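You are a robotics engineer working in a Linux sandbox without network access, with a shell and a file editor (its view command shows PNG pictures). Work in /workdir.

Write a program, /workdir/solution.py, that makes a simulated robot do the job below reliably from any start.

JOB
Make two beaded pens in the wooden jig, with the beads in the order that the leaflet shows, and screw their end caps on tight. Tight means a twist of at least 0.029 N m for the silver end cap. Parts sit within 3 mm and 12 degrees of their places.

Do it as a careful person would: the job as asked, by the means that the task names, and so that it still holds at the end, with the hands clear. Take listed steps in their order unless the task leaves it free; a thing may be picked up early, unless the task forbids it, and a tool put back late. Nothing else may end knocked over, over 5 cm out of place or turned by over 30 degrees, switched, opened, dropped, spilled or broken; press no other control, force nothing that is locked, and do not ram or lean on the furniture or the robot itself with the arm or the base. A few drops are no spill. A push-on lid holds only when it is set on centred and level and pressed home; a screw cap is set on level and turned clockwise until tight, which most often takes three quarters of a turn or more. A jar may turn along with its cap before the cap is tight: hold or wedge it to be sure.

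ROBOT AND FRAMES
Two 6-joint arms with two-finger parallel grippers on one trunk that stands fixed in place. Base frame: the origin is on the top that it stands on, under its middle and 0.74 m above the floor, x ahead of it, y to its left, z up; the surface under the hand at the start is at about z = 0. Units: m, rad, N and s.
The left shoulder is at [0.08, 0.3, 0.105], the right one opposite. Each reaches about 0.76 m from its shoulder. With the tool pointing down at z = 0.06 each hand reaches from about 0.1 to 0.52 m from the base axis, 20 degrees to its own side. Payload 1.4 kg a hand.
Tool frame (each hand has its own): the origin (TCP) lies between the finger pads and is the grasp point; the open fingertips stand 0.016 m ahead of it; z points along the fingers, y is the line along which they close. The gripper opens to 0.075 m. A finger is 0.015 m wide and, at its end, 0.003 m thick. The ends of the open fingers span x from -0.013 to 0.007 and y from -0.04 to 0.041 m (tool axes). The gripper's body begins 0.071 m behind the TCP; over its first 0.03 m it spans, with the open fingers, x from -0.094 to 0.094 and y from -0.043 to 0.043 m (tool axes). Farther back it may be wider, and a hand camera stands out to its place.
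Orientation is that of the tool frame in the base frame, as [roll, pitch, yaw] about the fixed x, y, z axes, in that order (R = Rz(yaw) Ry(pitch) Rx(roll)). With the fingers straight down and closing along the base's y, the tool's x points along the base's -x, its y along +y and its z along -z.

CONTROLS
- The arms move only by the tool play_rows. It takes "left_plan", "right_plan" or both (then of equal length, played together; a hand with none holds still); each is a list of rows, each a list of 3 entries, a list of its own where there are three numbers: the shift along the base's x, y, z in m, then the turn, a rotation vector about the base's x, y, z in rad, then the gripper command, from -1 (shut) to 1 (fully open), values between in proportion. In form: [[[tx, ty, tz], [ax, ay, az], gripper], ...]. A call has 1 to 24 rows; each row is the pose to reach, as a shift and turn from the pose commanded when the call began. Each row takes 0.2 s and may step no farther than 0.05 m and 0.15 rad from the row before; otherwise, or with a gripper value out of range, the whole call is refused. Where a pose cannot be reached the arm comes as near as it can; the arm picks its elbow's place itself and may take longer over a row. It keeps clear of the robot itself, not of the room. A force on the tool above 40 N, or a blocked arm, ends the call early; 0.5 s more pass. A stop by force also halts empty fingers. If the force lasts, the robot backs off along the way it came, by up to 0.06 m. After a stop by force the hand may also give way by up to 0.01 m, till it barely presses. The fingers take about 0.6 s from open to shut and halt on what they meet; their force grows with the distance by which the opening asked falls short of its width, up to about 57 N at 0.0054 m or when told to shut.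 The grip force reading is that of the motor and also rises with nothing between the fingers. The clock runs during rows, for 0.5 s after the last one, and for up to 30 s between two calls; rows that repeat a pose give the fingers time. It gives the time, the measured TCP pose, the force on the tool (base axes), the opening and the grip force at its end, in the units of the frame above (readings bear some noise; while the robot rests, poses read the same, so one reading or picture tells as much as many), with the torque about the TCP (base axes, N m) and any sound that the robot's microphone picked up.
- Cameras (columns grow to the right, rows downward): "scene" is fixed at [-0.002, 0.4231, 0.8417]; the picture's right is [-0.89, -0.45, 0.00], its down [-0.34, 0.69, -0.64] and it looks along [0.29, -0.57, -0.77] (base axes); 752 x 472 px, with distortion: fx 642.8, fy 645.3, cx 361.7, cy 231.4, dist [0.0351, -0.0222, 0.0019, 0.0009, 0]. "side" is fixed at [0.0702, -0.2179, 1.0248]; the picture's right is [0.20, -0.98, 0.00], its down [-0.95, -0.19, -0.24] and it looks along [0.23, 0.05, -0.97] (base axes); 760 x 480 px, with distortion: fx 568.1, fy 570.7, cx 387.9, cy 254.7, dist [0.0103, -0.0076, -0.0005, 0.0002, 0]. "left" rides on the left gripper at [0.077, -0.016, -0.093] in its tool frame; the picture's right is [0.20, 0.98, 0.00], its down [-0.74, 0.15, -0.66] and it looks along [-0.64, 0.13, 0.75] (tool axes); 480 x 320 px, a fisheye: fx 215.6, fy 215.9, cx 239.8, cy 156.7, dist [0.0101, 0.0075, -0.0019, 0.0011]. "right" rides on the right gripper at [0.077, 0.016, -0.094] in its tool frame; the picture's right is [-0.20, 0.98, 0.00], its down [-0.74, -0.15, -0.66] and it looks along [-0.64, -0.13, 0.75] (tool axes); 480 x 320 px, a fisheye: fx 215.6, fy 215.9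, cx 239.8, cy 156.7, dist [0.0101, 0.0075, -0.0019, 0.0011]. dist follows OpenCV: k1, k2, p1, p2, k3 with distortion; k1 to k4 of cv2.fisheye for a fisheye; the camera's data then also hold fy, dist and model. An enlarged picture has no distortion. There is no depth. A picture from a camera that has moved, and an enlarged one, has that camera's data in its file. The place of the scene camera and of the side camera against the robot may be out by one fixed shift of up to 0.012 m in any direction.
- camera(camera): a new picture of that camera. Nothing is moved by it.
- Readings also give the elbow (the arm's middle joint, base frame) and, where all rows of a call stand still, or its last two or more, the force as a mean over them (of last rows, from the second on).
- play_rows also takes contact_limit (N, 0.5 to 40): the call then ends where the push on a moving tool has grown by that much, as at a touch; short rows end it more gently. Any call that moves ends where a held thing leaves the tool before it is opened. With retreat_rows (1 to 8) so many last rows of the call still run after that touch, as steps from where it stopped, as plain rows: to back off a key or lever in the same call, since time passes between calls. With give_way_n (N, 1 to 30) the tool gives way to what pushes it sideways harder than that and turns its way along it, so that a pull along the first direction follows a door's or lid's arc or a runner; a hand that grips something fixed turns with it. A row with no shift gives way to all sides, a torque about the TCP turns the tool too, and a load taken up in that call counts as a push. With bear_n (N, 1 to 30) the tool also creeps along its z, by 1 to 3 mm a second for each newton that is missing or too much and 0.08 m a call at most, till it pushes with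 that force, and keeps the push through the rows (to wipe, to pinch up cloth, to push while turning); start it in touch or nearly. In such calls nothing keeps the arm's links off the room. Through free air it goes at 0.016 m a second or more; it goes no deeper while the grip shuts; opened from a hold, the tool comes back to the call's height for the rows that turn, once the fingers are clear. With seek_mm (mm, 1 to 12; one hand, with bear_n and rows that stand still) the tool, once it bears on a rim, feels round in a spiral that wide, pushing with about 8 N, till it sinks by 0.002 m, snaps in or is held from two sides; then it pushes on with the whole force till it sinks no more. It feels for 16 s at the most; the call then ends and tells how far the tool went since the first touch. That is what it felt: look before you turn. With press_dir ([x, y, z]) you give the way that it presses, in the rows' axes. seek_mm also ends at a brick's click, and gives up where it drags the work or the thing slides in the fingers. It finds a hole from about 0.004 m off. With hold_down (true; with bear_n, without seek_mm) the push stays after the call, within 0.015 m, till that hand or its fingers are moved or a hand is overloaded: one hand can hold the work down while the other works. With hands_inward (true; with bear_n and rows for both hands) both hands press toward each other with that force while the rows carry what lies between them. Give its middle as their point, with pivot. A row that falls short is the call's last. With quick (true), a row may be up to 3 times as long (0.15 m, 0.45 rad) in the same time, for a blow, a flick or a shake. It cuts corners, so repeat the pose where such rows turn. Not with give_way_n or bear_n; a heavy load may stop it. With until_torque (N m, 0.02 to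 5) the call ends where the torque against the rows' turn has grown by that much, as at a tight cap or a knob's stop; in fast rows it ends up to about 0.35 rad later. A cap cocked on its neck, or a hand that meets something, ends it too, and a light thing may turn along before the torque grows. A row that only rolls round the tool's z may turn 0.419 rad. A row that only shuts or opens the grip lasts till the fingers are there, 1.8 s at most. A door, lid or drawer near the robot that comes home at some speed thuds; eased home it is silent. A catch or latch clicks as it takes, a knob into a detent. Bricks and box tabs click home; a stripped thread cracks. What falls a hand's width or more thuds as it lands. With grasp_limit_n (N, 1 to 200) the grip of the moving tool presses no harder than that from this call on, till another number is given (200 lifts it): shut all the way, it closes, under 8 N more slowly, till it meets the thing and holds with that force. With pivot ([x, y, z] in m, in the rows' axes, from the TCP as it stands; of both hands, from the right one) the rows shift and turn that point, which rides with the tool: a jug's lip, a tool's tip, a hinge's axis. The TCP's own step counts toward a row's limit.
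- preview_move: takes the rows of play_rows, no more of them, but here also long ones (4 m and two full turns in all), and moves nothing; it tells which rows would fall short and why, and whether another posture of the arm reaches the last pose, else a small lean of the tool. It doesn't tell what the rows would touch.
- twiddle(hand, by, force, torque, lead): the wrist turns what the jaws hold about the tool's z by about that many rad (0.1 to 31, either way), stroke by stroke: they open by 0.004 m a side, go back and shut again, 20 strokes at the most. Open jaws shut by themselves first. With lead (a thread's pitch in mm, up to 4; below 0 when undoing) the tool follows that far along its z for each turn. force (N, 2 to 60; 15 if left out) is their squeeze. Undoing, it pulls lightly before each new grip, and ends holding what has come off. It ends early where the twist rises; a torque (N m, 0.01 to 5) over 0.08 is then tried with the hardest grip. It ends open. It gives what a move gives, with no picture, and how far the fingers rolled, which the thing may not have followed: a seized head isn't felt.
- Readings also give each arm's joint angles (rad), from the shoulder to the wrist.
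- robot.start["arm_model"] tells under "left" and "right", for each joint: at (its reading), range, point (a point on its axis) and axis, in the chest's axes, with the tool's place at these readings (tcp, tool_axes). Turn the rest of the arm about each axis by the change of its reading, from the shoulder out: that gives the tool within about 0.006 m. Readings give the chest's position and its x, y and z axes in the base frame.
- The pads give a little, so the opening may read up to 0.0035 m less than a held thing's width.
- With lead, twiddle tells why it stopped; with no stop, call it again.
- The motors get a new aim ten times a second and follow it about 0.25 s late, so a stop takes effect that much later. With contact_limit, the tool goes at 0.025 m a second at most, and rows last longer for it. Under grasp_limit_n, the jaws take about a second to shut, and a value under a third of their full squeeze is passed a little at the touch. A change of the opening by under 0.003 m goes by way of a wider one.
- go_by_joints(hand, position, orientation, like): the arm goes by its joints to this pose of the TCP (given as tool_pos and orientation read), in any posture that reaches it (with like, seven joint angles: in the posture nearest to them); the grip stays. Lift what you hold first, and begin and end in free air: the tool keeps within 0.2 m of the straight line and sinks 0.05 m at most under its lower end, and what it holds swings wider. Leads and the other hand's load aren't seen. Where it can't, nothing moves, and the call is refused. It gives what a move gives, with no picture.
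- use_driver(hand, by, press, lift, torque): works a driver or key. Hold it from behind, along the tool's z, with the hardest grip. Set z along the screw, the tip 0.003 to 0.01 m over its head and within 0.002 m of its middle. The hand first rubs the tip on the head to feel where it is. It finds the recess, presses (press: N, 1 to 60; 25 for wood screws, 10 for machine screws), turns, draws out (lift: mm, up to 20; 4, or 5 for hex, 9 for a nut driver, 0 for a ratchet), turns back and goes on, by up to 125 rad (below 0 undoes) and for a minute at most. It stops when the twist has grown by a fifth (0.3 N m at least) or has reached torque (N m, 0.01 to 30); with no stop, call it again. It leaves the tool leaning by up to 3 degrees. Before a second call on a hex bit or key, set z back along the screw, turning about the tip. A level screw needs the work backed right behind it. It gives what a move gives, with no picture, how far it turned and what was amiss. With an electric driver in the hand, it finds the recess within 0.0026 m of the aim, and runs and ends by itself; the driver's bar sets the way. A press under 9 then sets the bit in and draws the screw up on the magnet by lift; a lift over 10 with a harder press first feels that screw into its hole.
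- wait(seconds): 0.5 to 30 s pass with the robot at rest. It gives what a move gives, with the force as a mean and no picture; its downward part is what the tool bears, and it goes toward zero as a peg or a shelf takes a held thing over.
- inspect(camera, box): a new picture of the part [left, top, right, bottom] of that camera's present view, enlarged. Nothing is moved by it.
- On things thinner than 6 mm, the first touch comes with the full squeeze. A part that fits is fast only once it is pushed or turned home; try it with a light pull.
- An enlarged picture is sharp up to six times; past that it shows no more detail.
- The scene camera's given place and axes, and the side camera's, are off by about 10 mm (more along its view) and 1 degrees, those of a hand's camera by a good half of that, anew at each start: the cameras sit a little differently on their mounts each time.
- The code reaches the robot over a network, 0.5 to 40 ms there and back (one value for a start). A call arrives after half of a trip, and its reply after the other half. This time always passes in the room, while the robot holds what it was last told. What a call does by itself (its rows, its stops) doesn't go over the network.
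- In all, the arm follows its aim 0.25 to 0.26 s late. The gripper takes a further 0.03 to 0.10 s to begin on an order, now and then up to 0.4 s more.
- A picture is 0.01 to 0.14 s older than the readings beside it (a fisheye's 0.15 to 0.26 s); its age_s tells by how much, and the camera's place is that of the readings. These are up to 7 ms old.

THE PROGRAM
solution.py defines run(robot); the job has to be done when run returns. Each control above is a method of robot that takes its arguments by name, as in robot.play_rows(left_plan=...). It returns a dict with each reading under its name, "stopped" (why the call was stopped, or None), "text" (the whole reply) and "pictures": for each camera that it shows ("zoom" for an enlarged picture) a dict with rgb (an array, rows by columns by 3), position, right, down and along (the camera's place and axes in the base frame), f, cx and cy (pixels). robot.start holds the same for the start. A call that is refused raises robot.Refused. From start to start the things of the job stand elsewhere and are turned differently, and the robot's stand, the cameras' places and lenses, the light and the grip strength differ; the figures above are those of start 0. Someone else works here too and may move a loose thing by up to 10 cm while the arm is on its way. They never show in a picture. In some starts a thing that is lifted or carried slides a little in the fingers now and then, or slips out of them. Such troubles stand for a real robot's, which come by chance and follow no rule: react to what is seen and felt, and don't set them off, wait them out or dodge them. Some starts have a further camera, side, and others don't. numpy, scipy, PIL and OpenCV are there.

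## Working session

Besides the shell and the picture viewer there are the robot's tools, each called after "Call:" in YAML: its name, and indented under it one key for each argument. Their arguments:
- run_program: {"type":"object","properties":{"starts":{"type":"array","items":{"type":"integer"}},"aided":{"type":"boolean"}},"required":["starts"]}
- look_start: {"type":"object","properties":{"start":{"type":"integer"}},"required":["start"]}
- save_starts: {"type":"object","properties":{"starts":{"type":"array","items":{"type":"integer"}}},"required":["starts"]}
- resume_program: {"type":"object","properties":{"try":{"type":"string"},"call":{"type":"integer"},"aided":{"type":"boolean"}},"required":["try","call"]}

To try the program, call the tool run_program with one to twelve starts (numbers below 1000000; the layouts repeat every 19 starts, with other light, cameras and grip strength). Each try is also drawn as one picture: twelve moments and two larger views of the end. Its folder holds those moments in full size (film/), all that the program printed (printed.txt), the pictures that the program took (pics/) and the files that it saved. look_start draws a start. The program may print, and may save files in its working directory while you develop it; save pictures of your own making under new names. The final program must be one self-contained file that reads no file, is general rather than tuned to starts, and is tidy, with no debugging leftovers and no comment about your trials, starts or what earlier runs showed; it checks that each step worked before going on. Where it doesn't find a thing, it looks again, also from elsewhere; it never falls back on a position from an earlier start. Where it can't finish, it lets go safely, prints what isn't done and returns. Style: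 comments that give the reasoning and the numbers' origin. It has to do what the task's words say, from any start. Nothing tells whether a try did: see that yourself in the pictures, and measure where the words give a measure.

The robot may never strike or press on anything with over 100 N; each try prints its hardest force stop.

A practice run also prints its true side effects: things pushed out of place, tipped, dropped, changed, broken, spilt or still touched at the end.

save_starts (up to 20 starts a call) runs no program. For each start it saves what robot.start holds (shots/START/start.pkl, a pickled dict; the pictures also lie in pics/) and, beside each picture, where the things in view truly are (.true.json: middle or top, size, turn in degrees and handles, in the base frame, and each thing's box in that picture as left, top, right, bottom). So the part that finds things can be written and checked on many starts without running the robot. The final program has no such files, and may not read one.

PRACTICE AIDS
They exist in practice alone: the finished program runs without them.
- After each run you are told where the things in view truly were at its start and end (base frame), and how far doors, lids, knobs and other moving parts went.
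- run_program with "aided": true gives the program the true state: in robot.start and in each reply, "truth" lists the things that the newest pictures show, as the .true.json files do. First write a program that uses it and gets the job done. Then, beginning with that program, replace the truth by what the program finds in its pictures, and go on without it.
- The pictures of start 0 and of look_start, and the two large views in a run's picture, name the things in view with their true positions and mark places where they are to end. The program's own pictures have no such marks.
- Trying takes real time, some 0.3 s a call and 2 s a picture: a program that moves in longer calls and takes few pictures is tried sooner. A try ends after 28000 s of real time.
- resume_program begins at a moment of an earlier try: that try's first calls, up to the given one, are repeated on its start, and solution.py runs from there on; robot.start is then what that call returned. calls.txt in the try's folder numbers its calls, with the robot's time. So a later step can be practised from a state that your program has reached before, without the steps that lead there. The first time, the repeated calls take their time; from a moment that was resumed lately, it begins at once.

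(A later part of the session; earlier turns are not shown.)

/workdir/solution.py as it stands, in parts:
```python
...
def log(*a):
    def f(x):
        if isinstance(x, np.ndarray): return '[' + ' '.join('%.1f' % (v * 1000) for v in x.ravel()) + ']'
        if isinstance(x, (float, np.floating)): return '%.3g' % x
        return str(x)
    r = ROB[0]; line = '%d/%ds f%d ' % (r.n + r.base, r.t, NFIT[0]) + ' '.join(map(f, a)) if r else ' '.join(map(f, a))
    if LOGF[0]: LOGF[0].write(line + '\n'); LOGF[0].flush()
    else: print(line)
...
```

Call:
run_program:
  starts: [146,109,108,135]

```text
start 146: the program ran to its end; ended at 536 s after 504 calls; force stops 0; side effects: pen blank is still touched; picture: runs/048_start146/film.png
truly, at the start (base frame, m): pen blank middle [0.471, 0.302, 0.082], turned -113.0 degrees; purple round bead middle [0.167, 0.367, 0.008], turned 45.0 degrees; black daisy bead middle [0.307, 0.326, 0.019], turned -162.0 degrees; yellow drum bead middle [0.235, 0.18, 0.007], turned 14.0 degrees; pink round bead middle [0.289, 0.2, 0.007], turned -110.0 degrees; pen blank middle [0.441, 0.237, 0.082], turned -113.0 degrees; purple round bead middle [0.357, -0.203, 0.008], turned -74.0 degrees; black daisy bead middle [0.398, -0.14, 0.009], turned -13.0 degrees; yellow drum bead middle [0.1, 0.026, 0.007], turned -82.0 degrees; pink round bead middle [0.367, -0.031, 0.007], turned -88.0 degrees; silver end cap middle [0.359, 0.371, 0.006], turned -87.0 degrees; silver end cap middle [0.396, 0.056, 0.007], turned -153.0 degrees; pen blank rack middle [0.456, 0.27, 0.02], turned -113.0 degrees; bead board middle [0.273, 0.306, 0.008], turned -90.0 degrees; bearing cover middle [0.315, 0.45, 0.005], turned -87.0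 degrees; catch tray middle [0.43, 0.475, 0.009], turned -90.0 degrees
truly, at the end (base frame, m): pen blank middle [0.467, 0.299, 0.082], turned -113.0 degrees; purple round bead middle [0.167, 0.367, 0.008], turned 45.0 degrees; black daisy bead middle [0.307, 0.326, 0.019], turned -162.0 degrees; yellow drum bead middle [0.235, 0.18, 0.007], turned 14.0 degrees; pink round bead middle [0.289, 0.2, 0.007], turned -110.0 degrees; pen blank middle [0.272, 0.103, 0.131], turned -151.0 degrees; purple round bead middle [0.357, -0.203, 0.008], turned -74.0 degrees; black daisy bead middle [0.398, -0.14, 0.009], turned -13.0 degrees; yellow drum bead middle [0.1, 0.026, 0.007], turned -82.0 degrees; pink round bead middle [0.367, -0.031, 0.007], turned -88.0 degrees; silver end cap middle [0.359, 0.371, 0.006], turned -87.0 degrees; silver end cap middle [0.396, 0.056, 0.007], turned -153.0 degrees; bead board middle [0.255, -0.14, 0.008], turned -90.0 degrees; leaflet middle [0.543, -0.033, 0.133], turned -88.0 degrees; bead board middle [0.273, 0.306, 0.008], turned -90.0 degrees; pen blank rack middle [0.455, 0.268, 0.02], turned -113.0 degrees

start 109: the program ran to its end; ended at 431 s after 398 calls; force stops 0; side effects: pen blank is still touched; picture: runs/048_start109/film.png
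truly, at the start (base frame, m): pen blank middle [0.494, 0.061, 0.082], turned -91.0 degrees; purple round bead middle [0.68, -0.014, 0.008], turned -6.0 degrees; black daisy bead middle [0.203, 0.09, 0.009], turned 160.0 degrees; yellow drum bead middle [0.354, 0.058, 0.017], turned 152.0 degrees; pink round bead middle [0.272, 0.071, 0.007], turned 15.0 degrees; pen blank middle [0.489, -0.01, 0.082], turned -91.0 degrees; purple round bead middle [0.257, -0.397, 0.008], turned 179.0 degrees; black daisy bead middle [0.209, -0.328, 0.009], turned 114.0 degrees; yellow drum bead middle [0.298, -0.135, 0.007], turned 2.0 degrees; pink round bead middle [0.251, -0.073, 0.007], turned -136.0 degrees; silver end cap middle [0.406, 0.149, 0.007], turned 59.0 degrees; silver end cap middle [0.234, -0.243, 0.007], turned 45.0 degrees; bearing cover middle [0.415, 0.31, 0.005], turned -93.0 degrees; bearing cover middle [0.415, 0.25, 0.005], turned -87.0 degrees; bead board middle [0.355, -0.34, 0.008], turned -90.0 degrees; crank handle middle [0.287, 0.271, 0.009], turned -90.0 degrees
truly, at the end (base frame, m): pen blank middle [0.374, -0.098, 0.127], turned -90.0 degrees; purple round bead middle [0.68, -0.014, 0.008], turned -6.0 degrees; black daisy bead middle [0.203, 0.09, 0.009], turned 160.0 degrees; yellow drum bead middle [0.354, 0.058, 0.017], turned 152.0 degrees; pink round bead middle [0.272, 0.071, 0.007], turned 15.0 degrees; pen blank middle [0.488, -0.01, 0.082], turned -91.0 degrees; purple round bead middle [0.257, -0.397, 0.008], turned 179.0 degrees; black daisy bead middle [0.209, -0.328, 0.009], turned 114.0 degrees; yellow drum bead middle [0.298, -0.135, 0.007], turned 2.0 degrees; pink round bead middle [0.251, -0.073, 0.007], turned -136.0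 degrees; silver end cap middle [0.406, 0.149, 0.007], turned 59.0 degrees; silver end cap middle [0.234, -0.243, 0.007], turned 45.0 degrees; bead board middle [0.355, -0.34, 0.008], turned -90.0 degrees; bead board middle [0.37, 0.048, 0.008], turned -83.0 degrees; pen blank rack middle [0.49, 0.027, 0.02], turned -91.0 degrees; leaflet middle [0.596, -0.272, 0.133], turned -94.0 degrees

start 108: the program ran to its end; ended at 466 s after 439 calls; force stops 0; side effects: pen blank is still touched; picture: runs/048_start108/film.png
truly, at the start (base frame, m): pen blank middle [0.471, 0.302, 0.082], turned -113.0 degrees; purple round bead middle [0.167, 0.367, 0.008], turned 45.0 degrees; black daisy bead middle [0.307, 0.326, 0.019], turned -162.0 degrees; yellow drum bead middle [0.235, 0.18, 0.007], turned 14.0 degrees; pink round bead middle [0.289, 0.2, 0.007], turned -110.0 degrees; pen blank middle [0.441, 0.237, 0.082], turned -113.0 degrees; purple round bead middle [0.357, -0.203, 0.008], turned -74.0 degrees; black daisy bead middle [0.398, -0.14, 0.009], turned -13.0 degrees; yellow drum bead middle [0.1, 0.026, 0.007], turned -82.0 degrees; pink round bead middle [0.367, -0.031, 0.007], turned -88.0 degrees; silver end cap middle [0.359, 0.371, 0.006], turned -87.0 degrees; silver end cap middle [0.396, 0.056, 0.007], turned -153.0 degrees; pen blank rack middle [0.456, 0.27, 0.02], turned -113.0 degrees; bead board middle [0.273, 0.306, 0.008], turned -90.0 degrees; bearing cover middle [0.315, 0.45, 0.005], turned -87.0 degrees; catch tray middle [0.43, 0.475, 0.009], turned -90.0 degrees
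truly, at the end (base frame, m): pen blank middle [0.468, 0.303, 0.082], turned -113.0 degrees; purple round bead middle [0.167, 0.367, 0.008], turned 45.0 degrees; black daisy bead middle [0.307, 0.326, 0.019], turned -162.0 degrees; yellow drum bead middle [0.235, 0.18, 0.007], turned 14.0 degrees; pink round bead middle [0.289, 0.2, 0.007], turned -110.0 degrees; pen blank middle [0.273, 0.101, 0.132], turned -151.0 degrees; purple round bead middle [0.357, -0.203, 0.008], turned -74.0 degrees; black daisy bead middle [0.398, -0.14, 0.009], turned -13.0 degrees; yellow drum bead middle [0.1, 0.026, 0.007], turned -82.0 degrees; pink round bead middle [0.367, -0.031, 0.007], turned -88.0 degrees; silver end cap middle [0.359, 0.371, 0.006], turned -87.0 degrees; silver end cap middle [0.396, 0.056, 0.007], turned -153.0 degrees; bead board middle [0.255, -0.14, 0.008], turned -90.0 degrees; bead board middle [0.273, 0.306, 0.008], turned -90.0 degrees; leaflet middle [0.543, -0.033, 0.133], turned -88.0 degrees; pen blank rack middle [0.455, 0.27, 0.02], turned -113.0 degrees

start 135: the program ran to its end; ended at 572 s after 533 calls; force stops 0; side effects: pen blank is still touched; picture: runs/048_start135/film.png
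truly, at the start (base frame, m): pen blank middle [0.483, 0.256, 0.082], turned -70.0 degrees; purple round bead middle [0.616, 0.264, 0.008], turned -115.0 degrees; black daisy bead middle [0.491, 0.081, 0.009], turned 81.0 degrees; yellow drum bead middle [0.326, 0.191, 0.017], turned -151.0 degrees; pink round bead middle [0.443, 0.109, 0.007], turned -141.0 degrees; pen blank middle [0.506, 0.188, 0.082], turned -70.0 degrees; purple round bead middle [0.183, -0.159, 0.008], turned -56.0 degrees; black daisy bead middle [0.303, 0.084, 0.009], turned 143.0 degrees; yellow drum bead middle [0.386, -0.292, 0.007], turned 84.0 degrees; pink round bead middle [0.211, -0.235, 0.007], turned -69.0 degrees; silver end cap middle [0.479, -0.071, 0.007], turned 84.0 degrees; silver end cap middle [0.448, -0.108, 0.007], turned -5.0 degrees; bearing cover middle [0.415, 0.4, 0.005], turned -87.0 degrees; pen blank rack middle [0.494, 0.222, 0.02], turned -70.0 degrees; bead board middle [0.315, 0.21, 0.008], turned -73.0 degrees; bead board middle [0.412, -0.183, 0.008], turned -96.0 degrees
truly, at the end (base frame, m): pen blank middle [0.483, 0.256, 0.082], turned -70.0 degrees; purple round bead middle [0.616, 0.264, 0.008], turned -115.0 degrees; black daisy bead middle [0.491, 0.081, 0.009], turned 81.0 degrees; yellow drum bead middle [0.326, 0.191, 0.017], turned -151.0 degrees; pink round bead middle [0.443, 0.109, 0.007], turned -141.0 degrees; pen blank middle [0.373, 0.051, 0.13], turned -150.0 degrees; purple round bead middle [0.183, -0.159, 0.008], turned -56.0 degrees; black daisy bead middle [0.303, 0.084, 0.009], turned 143.0 degrees; yellow drum bead middle [0.386, -0.292, 0.007], turned 84.0 degrees; pink round bead middle [0.211, -0.235, 0.007], turned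 -69.0 degrees; silver end cap middle [0.479, -0.071, 0.007], turned 84.0 degrees; silver end cap middle [0.448, -0.108, 0.007], turned -5.0 degrees; bead board middle [0.412, -0.183, 0.008], turned -96.0 degrees; bead board middle [0.315, 0.21, 0.008], turned -73.0 degrees; pen blank rack middle [0.494, 0.222, 0.02], turned -70.0 degrees; leaflet middle [0.624, -0.149, 0.133], turned -89.0 degrees
```

```bash
cd /workdir; cat > dev/rub.sh <<'E'
#!/bin/bash
cd /workdir; cat runs/$1*/log.txt | grep RUB | awk '{n[$4]++; if($NF=="OK")k[$4]++} END{for(v in n)print v,k[v]+0"/"n[v]}' | sort
E
chmod +x dev/rub.sh; dev/rub.sh 048; grep -hc SKIP runs/048*/log.txt; for v in A B C D E; do grep -H "RUB $v" runs/048*/log.txt | sed 's/runs.048_start//; s/.log.txt:[^ ]* f[0-9]* RUB//' | cut -c1-130; done
```

```text
A 16/16
B 13/15
C 21/32
D 22/23
E 28/32
13
16
5
8
108 A 1 l [-0.5 -0.8 -0.5] [-0.2 -0.2 -3.0] end [-0.2 -0.1 -4.6] OK
108 A 1 l [-0.5 -0.7 -0.8] [-0.6 -0.6 -3.0] end [-0.6 0.2 -5.1] OK
108 A 1 l [-0.5 -0.6 -0.7] [-0.3 -0.4 -2.5] end [-0.5 -0.3 -4.7] OK
108 A 1 l [-0.5 -1.1 -0.4] [-0.4 -0.8 -2.6] end [-0.3 -0.2 -5.2] OK
109 A 1 l [-0.4 -0.9 -0.5] [-0.5 -0.2 -2.5] end [-0.4 0.1 -8.4] OK
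109 A 1 l [-0.6 -0.7 -0.4] [-0.5 0.2 -2.5] end [-0.2 0.8 -9.4] OK
135 A 1 l [-0.7 -0.3 -0.5] [-0.1 -0.2 -2.7] end [0.0 0.9 -7.2] OK
135 A 1 l [-0.2 -1.0 -0.4] [0.0 -0.6 -2.7] end [-0.2 0.2 -7.0] OK
135 A -1 l [-0.7 -0.6 -0.5] [-0.2 -0.7 -2.5] end [-0.3 -0.2 -6.7] OK
135 A 1 l [-0.4 -0.9 -0.5] [-0.2 -0.6 -2.7] end [-0.2 0.3 -8.0] OK
135 A -1 l [-0.5 -1.3 -0.6] [0.1 -0.8 -2.7] end [-0.2 0.4 -8.3] OK
135 A 1 l [-0.1 -1.0 -0.5] [-0.1 -0.7 -2.9] end [-0.3 0.1 -6.3] OK
146 A 1 l [-0.2 -0.9 -0.3] [-0.0 -0.7 -2.2] [0.4 0.6 -1.8] end [-0.1 -0.4 -4.1] OK
146 A 1 l [-0.2 -0.3 -0.4] [0.5 -0.5 -2.4] end [0.2 -0.0 -3.8] OK
146 A 1 l [-0.3 -1.0 -1.0] [-0.1 -0.7 -2.1] [0.1 0.4 -2.1] end [-0.3 -0.4 -7.4] OK
146 A 1 l [0.0 -0.6 0.0] [0.5 -0.3 -2.5] end [-0.1 0.1 -3.9] OK
108 B 1 l [-0.9 -1.2 -0.7] [-0.1 0.8 -1.9] [-0.3 0.1 -2.2] end [-0.5 -0.3 -4.9] OK
108 B 1 l [-0.9 -0.9 -0.2] [-0.4 0.8 -1.4] [-0.4 0.9 -2.3] end [-0.6 0.3 -6.1] OK
108 B 1 l [-0.7 -0.6 -0.4] [-0.3 0.7 -1.3] [-0.2 0.5 -2.0] end [-0.6 -0.4 -4.1] OK
108 B 1 l [-0.8 -0.7 -0.1] [-0.3 0.7 -0.2] [-0.1 0.6 -2.2] end [-0.3 -0.3 -5.5] OK
109 B 1 l [-0.3 -1.0 -0.4] [-0.5 0.1 -3.0] end [-0.7 -0.4 -7.4] OK
109 B 1 l [-0.3 -0.5 -0.5] [-0.2 0.7 -2.0] [-0.3 0.8 -2.5] end [-0.7 0.5 -8.0] OK
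135 B 1 l [-0.6 -0.2 -0.5] [-0.2 0.9 -2.8] end [-0.3 0.6 -8.9] OK
135 B 1 l [-0.7 -0.5 -0.5] [-0.1 1.4 -0.8] [-0.3 1.3 -2.9] end [-0.5 0.6 -6.3] OK
135 B 1 l [-0.3 -0.2 -0.5] [0.1 1.3 -0.3] [0.0 0.2 -2.6] end [-0.0 0.9 -7.2] OK
135 B -1 l [-0.6 -0.9 -0.4] [-1.1 0.5 -1.4] [-0.8 0.6 -2.4] end [-0.4 -0.0 -8.2] OK
135 B 1 l [-0.5 -0.8 -0.5] [-0.6 1.2 -0.7] [-0.1 0.7 -3.0] end [-0.3 0.2 -7.1] OK
146 B 1 l [0.1 0.2 -0.4] [0.3 0.6 -1.8] [-0.0 -0.6 -2.0] end [-0.0 -0.4 -2.5] -
146 B 1 l [-0.3 -0.2 -0.5] [0.2 1.4 -0.6] [0.9 1.5 0.9] end [1.4 0.2 -0.1] -
146 B 1 l [-0.2 -1.4 -0.3] [0.4 0.6 -1.8] [0.3 0.2 -1.6] end [-0.1 -0.7 -5.7] OK
146 B 1 l [-0.4 -0.7 -0.3] [0.4 1.3 -0.5] [0.3 1.1 -2.2] end [0.5 -0.1 -5.9] OK
108 C 1 l [0.7 -0.5 -0.5] [-0.7 1.9 1.6] [1.0 1.1 1.4] end [0.9 0.0 -0.2] -
108 C -1 l [0.7 -0.6 -0.4] [-0.6 0.6 0.3] [-0.1 0.5 -2.8] end [0.1 -0.2 -6.6] OK
108 C 1 l [0.7 -0.8 -0.4] [-0.7 2.2 1.2] [0.7 1.9 1.3] end [1.5 0.3 -0.1] -
108 C -1 l [0.7 -0.6 -0.3] [-1.1 1.8 1.2] [0.1 2.1 1.0] end [1.0 0.3 0.3] -
108 C 1 l [0.4 -1.2 -0.2] [0.2 0.9 0.3] [0.7 1.1 1.0] end [0.7 -0.2 -0.1] -
108 C -1 l [0.7 -0.2 0.9] [-0.9 0.5 0.2] [-0.7 0.6 -2.9] end [-0.2 -0.5 -5.8] OK
108 C 1 l [0.5 -1.2 -0.3] [-0.4 2.0 1.3] [0.4 1.9 1.9] end [1.6 -0.1 0.0] -
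108 C -1 l [0.7 -0.2 -0.4] [-0.9 1.8 1.6] [0.4 2.2 1.4] end [1.3 0.2 0.4] -
109 C 1 l [0.2 -0.2 -1.4] [-0.7 0.8 -1.2] [-0.6 0.4 -2.6] end [-0.3 0.3 -10.4] OK
109 C -1 l [0.2 -0.9 -0.4] [-0.2 0.7 -1.1] [-0.5 -1.0 -1.8] end [-0.4 -0.2 -6.3] OK
109 C 1 l [0.1 -0.9 -0.1] [-1.0 -0.2 -1.5] [-0.7 0.1 -2.3] end [-0.7 -0.4 -8.3] OK
109 C -1 l [-0.3 -0.2 0.3] [-1.2 1.3 0.5] [-0.4 1.2 -2.4] end [-0.7 0.5 -9.6] OK
109 C 1 l [0.4 -0.3 0.3] [-0.8 0.4 -1.4] [-0.5 0.2 -2.9] end [-0.2 0.5 -10.7] OK
109 C -1 l [-0.1 -0.1 -1.8] [-0.6 -0.9 -3.2] end [-0.7 0.1 -7.1] OK
109 C 1 l [-0.1 -0.5 -0.1] [-0.7 0.6 -0.6] [-0.8 -0.5 -1.9] end [-0.5 0.0 -5.1] OK
109 C -1 l [-0.5 -0.2 -0.2] [-1.0 0.8 -0.0] [-0.5 0.5 -2.6] end [-0.7 0.1 -9.1] OK
135 C 1 l [0.3 -0.3 -0.1] [-0.3 0.9 0.4] [0.2 -0.5 -2.3] end [-0.4 0.1 -7.5] OK
135 C -1 l [-0.3 -0.3 0.0] [-0.6 0.4 -1.7] [-0.2 0.6 -2.1] end [-0.2 -0.3 -7.1] OK
135 C 1 l [0.2 -0.8 -0.8] [-0.3 1.2 -0.8] [-0.3 0.5 -2.0] end [-0.3 0.3 -6.8] OK
135 C -1 l [-0.1 -0.6 -2.4] end [-0.5 -0.5 -7.6] OK
135 C 1 l [0.3 -1.5 -0.0] [-0.3 -0.4 -0.8] [-0.1 -0.2 -2.3] end [-0.7 -0.3 -7.0] OK
135 C -1 l [-0.1 -0.1 -1.1] [-0.3 0.9 0.3] [-0.1 0.5 -1.8] end [-0.3 0.4 -6.4] OK
135 C 1 l [0.3 -1.1 0.0] [-0.3 0.6 -0.5] [-0.3 0.3 -1.9] end [-0.3 -0.2 -7.0] OK
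135 C -1 l [-0.4 -0.1 -1.4] [-1.0 0.9 -0.3] [-0.3 0.7 -2.2] end [-0.4 0.3 -6.8] OK
146 C 1 l [0.5 -1.0 0.0] [0.2 1.1 1.0] [0.8 1.9 2.1] end [1.3 -0.2 -0.5] -
146 C -1 l [0.4 -0.2 -0.1] [-0.9 0.5 -0.0] [-0.4 1.2 -2.7] end [0.2 -1.0 -6.4] OK
146 C 1 l [0.9 -0.7 -0.5] [-0.6 2.6 2.0] [1.4 1.3 1.6] end [2.6 0.2 -0.3] -
146 C -1 l [0.7 0.8 -0.0] [-0.5 2.2 0.8] [0.5 2.6 1.7] end [2.0 0.6 -0.1] -
146 C 1 l [0.8 -1.1 -0.2] [0.2 0.9 0.6] [1.1 0.3 0.9] end [0.7 -0.3 -7.6] OK
146 C -1 l [0.7 -0.4 0.1] [-0.4 0.5 1.0] [0.0 0.2 -2.5] end [0.4 -0.6 -7.8] OK
146 C 1 l [1.1 -0.8 -0.3] [-0.2 1.7 1.6] [0.6 1.0 1.5] end [2.3 0.0 -0.4] -
146 C -1 l [0.9 0.2 -0.1] [-0.7 2.1 0.9] [-0.3 3.4 1.3] end [3.5 0.4 0.1] -
108 D 1 l [-1.1 0.2 -0.2] [-0.9 -1.0 -3.8] end [-0.3 -0.4 -6.6] OK
108 D -1 l [-0.7 -0.6 -0.4] [-0.2 -0.0 -4.4] end [-0.1 0.3 -6.2] OK
108 D -1 l [-1.1 -0.6 0.2] [-0.8 -0.2 -4.1] end [-0.6 0.5 -5.7] OK
109 D 1 l [-1.2 -0.4 -0.1] [-0.6 -0.4 -3.8] end [-0.9 -0.2 -9.2] OK
109 D -1 l [-0.3 -1.0 0.3] [0.2 -0.6 -3.2] end [-0.0 -0.2 -8.4] OK
109 D 1 l [-1.1 0.4 -0.2] [-0.5 0.3 -2.3] end [-0.9 -0.6 -8.6] OK
109 D -1 l [-1.3 0.1 -0.5] [-0.6 -0.1 -2.7] end [-0.9 0.3 -8.4] OK
135 D 1 l [-1.1 -0.2 -0.4] [-0.3 -0.3 -3.6] end [-0.2 -0.1 -8.5] OK
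135 D -1 l [-1.0 -0.1 -0.1] [-0.3 -0.0 -3.8] end [-0.1 0.5 -7.7] OK
135 D 1 l [-0.8 0.8 -0.2] [-0.1 1.0 -4.1] end [-0.2 -0.0 -6.1] OK
135 D -1 l [-0.8 0.6 -0.5] [-0.2 0.7 -3.4] end [-0.3 0.2 -7.6] OK
135 D 1 l [-1.0 -0.1 -0.2] [-0.0 -0.3 -1.8] [-0.4 0.1 -3.8] end [-0.2 -0.3 -8.5] OK
135 D -1 l [-0.6 -0.1 0.1] [-0.2 0.5 0.3] [-0.4 0.3 -3.6] end [-0.3 0.2 -8.0] OK
135 D 1 l [-1.0 0.1 -0.2] [-0.5 -0.1 -4.1] end [-0.4 -0.2 -5.7] OK
135 D -1 l [-0.9 0.1 -0.2] [-0.2 0.2 -2.9] end [-0.3 0.5 -5.4] OK
146 D 1 l [-0.4 0.7 0.1] [0.1 -0.2 -3.7] end [0.2 0.0 -6.4] OK
146 D -1 l [-0.3 -1.0 0.4] [-0.2 -0.2 -2.4] end [0.2 -0.2 -6.1] OK
146 D 1 l [-0.9 0.2 -0.1] [-0.4 0.0 -3.7] end [-0.3 -0.2 -5.7] OK
146 D -1 l [-1.0 -0.5 0.1] [-0.0 0.2 -3.9] end [-0.2 0.1 -7.2] OK
146 D 1 l [0.2 -0.0 0.1] [0.6 -0.8 0.2] [1.0 -0.1 0.2] end [0.9 -1.0 -0.1] -
146 D -1 l [-0.7 -0.1 -0.7] [-0.2 0.1 -4.2] end [-0.2 0.2 -6.3] OK
146 D 1 l [-1.0 0.3 0.2] [-0.2 -0.3 -4.1] end [-0.1 -0.3 -7.8] OK
146 D -1 l [-1.1 0.4 0.6] [-0.1 0.5 -4.2] end [-0.4 0.6 -5.4] OK
108 E 1 l [0.7 -0.5 -0.1] [-0.5 -0.4 -0.2] [-0.4 0.1 -0.2] end [-0.5 -0.4 -6.6] OK
108 E -1 l [1.0 0.5 -0.2] [-0.2 -0.3 -0.6] [-0.9 -0.1 1.5] end [-0.4 -0.0 -6.6] OK
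108 E 1 l [1.0 -1.0 0.9] [-0.9 0.1 1.3] [-0.7 0.1 1.4] end [0.9 -0.2 0.3] -
108 E -1 l [1.0 0.4 0.7] [-0.6 -0.6 0.7] [-0.9 -0.7 1.5] end [-0.1 -0.3 -7.2] OK
108 E 1 l [0.8 -0.2 -0.5] [-0.3 0.6 -0.3] [-0.4 0.8 0.9] end [0.8 0.4 0.2] -
108 E -1 l [1.3 -0.7 0.5] [-0.5 -0.6 0.4] [-1.2 -0.9 1.2] end [-0.3 -0.7 -7.0] OK
108 E 1 l [1.2 -0.3 0.9] [-1.2 0.2 2.2] [-0.3 0.8 1.8] end [1.2 0.7 0.1] -
108 E -1 l [1.1 0.4 -0.4] [-0.2 -0.0 0.7] [-0.3 0.2 0.6] end [0.0 -0.2 -7.7] OK
109 E 1 l [0.3 0.6 0.4] [0.1 -0.0 -0.1] [-2.1 1.3 -0.1] end [-0.4 -0.2 -6.5] OK
109 E -1 l [0.4 -0.3 0.2] [-0.2 0.0 -1.9] [-0.1 -0.1 -2.0] end [0.3 0.3 -5.4] OK
109 E 1 l [0.9 1.3 -0.1] [-0.8 0.0 -0.6] [-0.3 -0.0 -2.5] end [-0.7 0.0 -7.6] OK
109 E -1 l [-0.1 0.0 -2.4] end [-0.3 -0.3 -8.0] OK
109 E 1 l [0.4 0.1 -0.6] [-0.2 -0.1 -2.9] end [-0.1 -0.2 -6.6] OK
109 E -1 l [0.9 0.5 -0.6] [-0.7 0.1 -1.4] [-0.2 0.4 -2.0] end [-0.5 -0.3 -7.6] OK
109 E 1 l [0.8 0.0 1.0] [-0.0 0.6 0.5] [-0.3 0.1 0.0] end [-0.3 0.1 -6.8] OK
109 E -1 l [0.6 0.2 0.2] [-0.2 0.5 -1.2] [-0.8 0.6 -0.2] end [-0.4 0.6 -5.9] OK
135 E 1 l [0.7 0.1 0.7] [-0.4 -0.1 -1.0] [-0.0 0.8 -0.7] end [-0.5 -0.2 -5.8] OK
135 E -1 l [0.5 0.4 0.2] [-0.4 0.1 -0.7] [-0.8 2.1 -0.9] end [-0.3 0.4 -6.7] OK
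135 E 1 l [0.4 -0.3 -0.3] [-0.9 -0.0 -0.7] [-0.4 1.4 -1.1] end [-0.5 -0.2 -8.1] OK
135 E -1 l [0.2 1.3 0.8] [-1.1 0.1 0.8] [-1.4 0.5 1.3] end [0.3 0.6 -0.1] -
135 E 1 l [0.6 0.2 0.0] [-0.7 -0.6 -1.2] [-0.6 -0.2 -1.1] end [-1.0 -0.6 -7.0] OK
135 E -1 l [0.4 0.3 -0.1] [-0.2 -0.3 -1.7] [-0.6 0.4 -0.1] end [-0.8 0.1 -7.0] OK
135 E 1 l [0.4 -0.9 1.0] [-0.6 0.2 -1.0] [-0.8 0.6 -0.4] end [-0.6 -0.3 -8.3] OK
135 E -1 l [0.3 0.3 -2.8] end [-0.3 0.1 -7.6] OK
146 E 1 l [1.1 -1.0 -0.3] [-0.3 -0.9 -0.2] [0.1 -0.2 -0.3] end [0.3 0.1 -6.0] OK
146 E -1 l [1.0 0.4 -0.3] [-0.2 -0.3 0.0] [-0.5 0.2 1.0] end [0.1 -0.2 -8.0] OK
146 E 1 l [1.8 -0.5 0.8] [0.0 0.5 1.3] [0.3 1.2 0.8] end [0.5 0.5 -8.3] OK
146 E -1 l [0.9 -0.1 -2.1] [-0.2 -0.6 1.6] [-0.7 -1.0 1.7] end [0.3 -0.7 -6.2] OK
146 E 1 l [0.8 -1.0 -0.0] [-0.6 -0.7 0.6] [0.0 -0.2 -0.9] end [0.0 0.1 -7.1] OK
146 E -1 l [1.8 -0.2 -0.1] [-0.0 0.2 0.9] [-0.6 -0.1 1.5] end [0.8 -0.3 -5.8] OK
146 E 1 l [1.7 -0.2 -0.2] [-0.3 0.3 1.9] [-0.7 0.5 2.4] end [0.8 0.3 -6.9] OK
146 E -1 l [2.0 0.8 0.8] [0.1 0.4 1.6] [-0.2 0.3 2.0] end [1.0 -0.6 -7.0] OK
```

```bash
cd /workdir && grep -H "SKIP" runs/048*/log.txt | sed 's/runs.048_start//; s/.log.txt:[^ ]* f[0-9]* SKIP//' | sort | uniq | awk '{print $1,$2,$3,$5,$6}' | tr '\n' ';'; echo; grep "pen " runs/048_start146/log.txt | cut -c1-120 | sed -n 1,24p
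```

```text
108 A -1 1.97 -18.8;108 A -1 1.98 -16.5;108 A -1 2.22 -18.6;108 A -1 2.24 -17.3;108 B -1 1.97 -18.8;108 B -1 1.98 -16.5;108 B -1 2.22 -18.6;108 B -1 2.24 -17.3;108 D -1 1.98 -8.71;108 D -1 2.2 -7.56;108 D 1 1.98 -8.22;108 D 1 2.19 -7.77;108 D 1 2.21 -6.12;109 A -1 1.13 -8.74;109 A -1 1.14 -9.71;109 A -1 1.33 -7.17;109 A -1 1.33 -8;109 A 1 0.45 3.27;109 A 1 0.453 3.23;109 B -1 1.13 -8.74;109 B -1 1.14 -9.71;109 B -1 1.33 -7.17;109 B -1 1.33 -8;109 B 1 0.45 3.27;109 B 1 0.453 3.23;109 D -1 0.688 3.41;109 D -1 0.689 3.36;109 D 1 0.697 3.37;109 D 1 0.697 3.53;135 A -1 1.53 -7.48;135 A -1 1.85 -7.04;135 B -1 1.53 -7.48;135 B -1 1.84 -6.07;135 B -1 1.85 -7.04;146 A -1 2.02 -18.4;146 A -1 2.08 -12.5;146 A -1 2.28 -14.3;146 A -1 2.34 -6.78;146 B -1 2.02 -18.4;146 B -1 2.08 -12.5;146 B -1 2.28 -14.3;146 B -1 2.34 -6.78;
71/72s f9 pen 0.956 0.826 [-4.5 2.4 29.4] [-2.8 1.5 3.6] [18.5 13.8 -0.2] 2.17
76/75s f11 pen 0.952 0.755 [-1.4 1.7 16.1] [-0.7 -0.1 0.0] [-0.5 -2.2 0.3] 2.14
89/91s f13 pen 0.954 0.754 [-0.9 1.5 16.4] [0.0 0.1 -0.2] [3.3 -1.5 -0.5] 2.14
102/105s f15 pen 0.959 0.801 [0.3 0.8 15.3] [0.5 -0.0 -0.2] [0.3 2.1 -0.4] 2.39
115/118s f17 pen 0.947 0.849 [-0.1 1.0 17.7] [-0.4 -0.2 0.7] [1.2 -2.0 -0.3] 2.01
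127/130s f19 pen 0.938 0.789 [-0.8 1.6 15.3] [-0.3 -0.2 -0.1] [2.2 -0.4 0.4] 2.45
140/144s f21 pen 0.91 0.831 [0.3 2.3 15.6] [0.8 1.0 0.0] [1.3 0.1 0.2] 2.27
153/158s f23 pen 0.942 0.859 [-0.5 -0.0 16.8] [-0.1 -0.3 0.2] [-3.3 -0.4 0.4] 2.02
165/170s f25 pen 0.938 0.809 [-0.4 0.8 15.8] [0.0 -0.1 -0.2] [2.6 -0.2 0.5] 2.44
181/188s f27 pen 0.913 0.917 [-1.4 1.1 25.7] [0.2 -0.7 0.5] [-1.8 -2.6 -0.0] 2.36
186/191s f29 pen 0.937 0.748 [-1.0 0.6 16.3] [-0.4 -0.0 0.0] [-3.3 4.2 0.2] 2.32
198/204s f31 pen 0.932 0.818 [-0.7 0.6 17.1] [0.2 0.2 -0.2] [1.2 -0.6 -0.2] 2.31
211/218s f33 pen 0.89 0.767 [-0.7 1.2 13.9] [-0.1 -0.3 -0.4] [6.4 -6.9 1.2] 2.54
224/232s f35 pen 0.948 0.874 [-1.3 1.4 18.1] [-1.7 0.6 1.2] [10.0 -2.5 -1.5] 2.23
236/244s f37 pen 0.927 0.818 [-0.1 1.8 14.2] [1.3 0.3 -0.6] [8.4 -6.4 2.0] 2.64
249/259s f39 pen 0.916 0.896 [-1.0 0.2 15.3] [-1.2 -0.7 0.5] [-1.5 -1.2 -0.4] 2.51
262/273s f41 pen 0.94 0.824 [-0.2 1.7 16.7] [-0.8 1.1 0.6] [12.5 -5.5 -2.2] 2.25
274/285s f43 pen 0.944 0.808 [1.9 1.1 13.0] [1.2 0.4 -0.7] [6.3 -3.6 1.4] 2.67
292/309s f45 pen 0.943 0.784 [-2.5 1.0 27.1] [-2.8 2.2 1.7] [-3.3 4.4 0.0] 2.22
297/313s f47 pen 0.954 0.769 [-0.6 0.6 16.5] [-0.5 -0.1 0.1] [1.0 -2.2 0.0] 2.19
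310/329s f49 pen 0.956 0.775 [1.0 0.6 16.3] [0.0 -0.2 0.3] [1.8 -0.7 -0.3] 2.2
323/342s f51 pen 0.945 0.801 [-0.2 1.0 15.0] [0.6 0.2 -0.3] [0.6 0.5 -0.1] 2.44
336/357s f53 pen 0.956 0.871 [-0.6 0.0 17.2] [-0.6 0.1 0.5] [7.4 -6.1 -1.5] 2.07
349/370s f55 pen 0.926 0.827 [-0.5 0.1 14.4] [-0.4 0.0 0.1] [3.9 -0.9 0.7] 2.51
```

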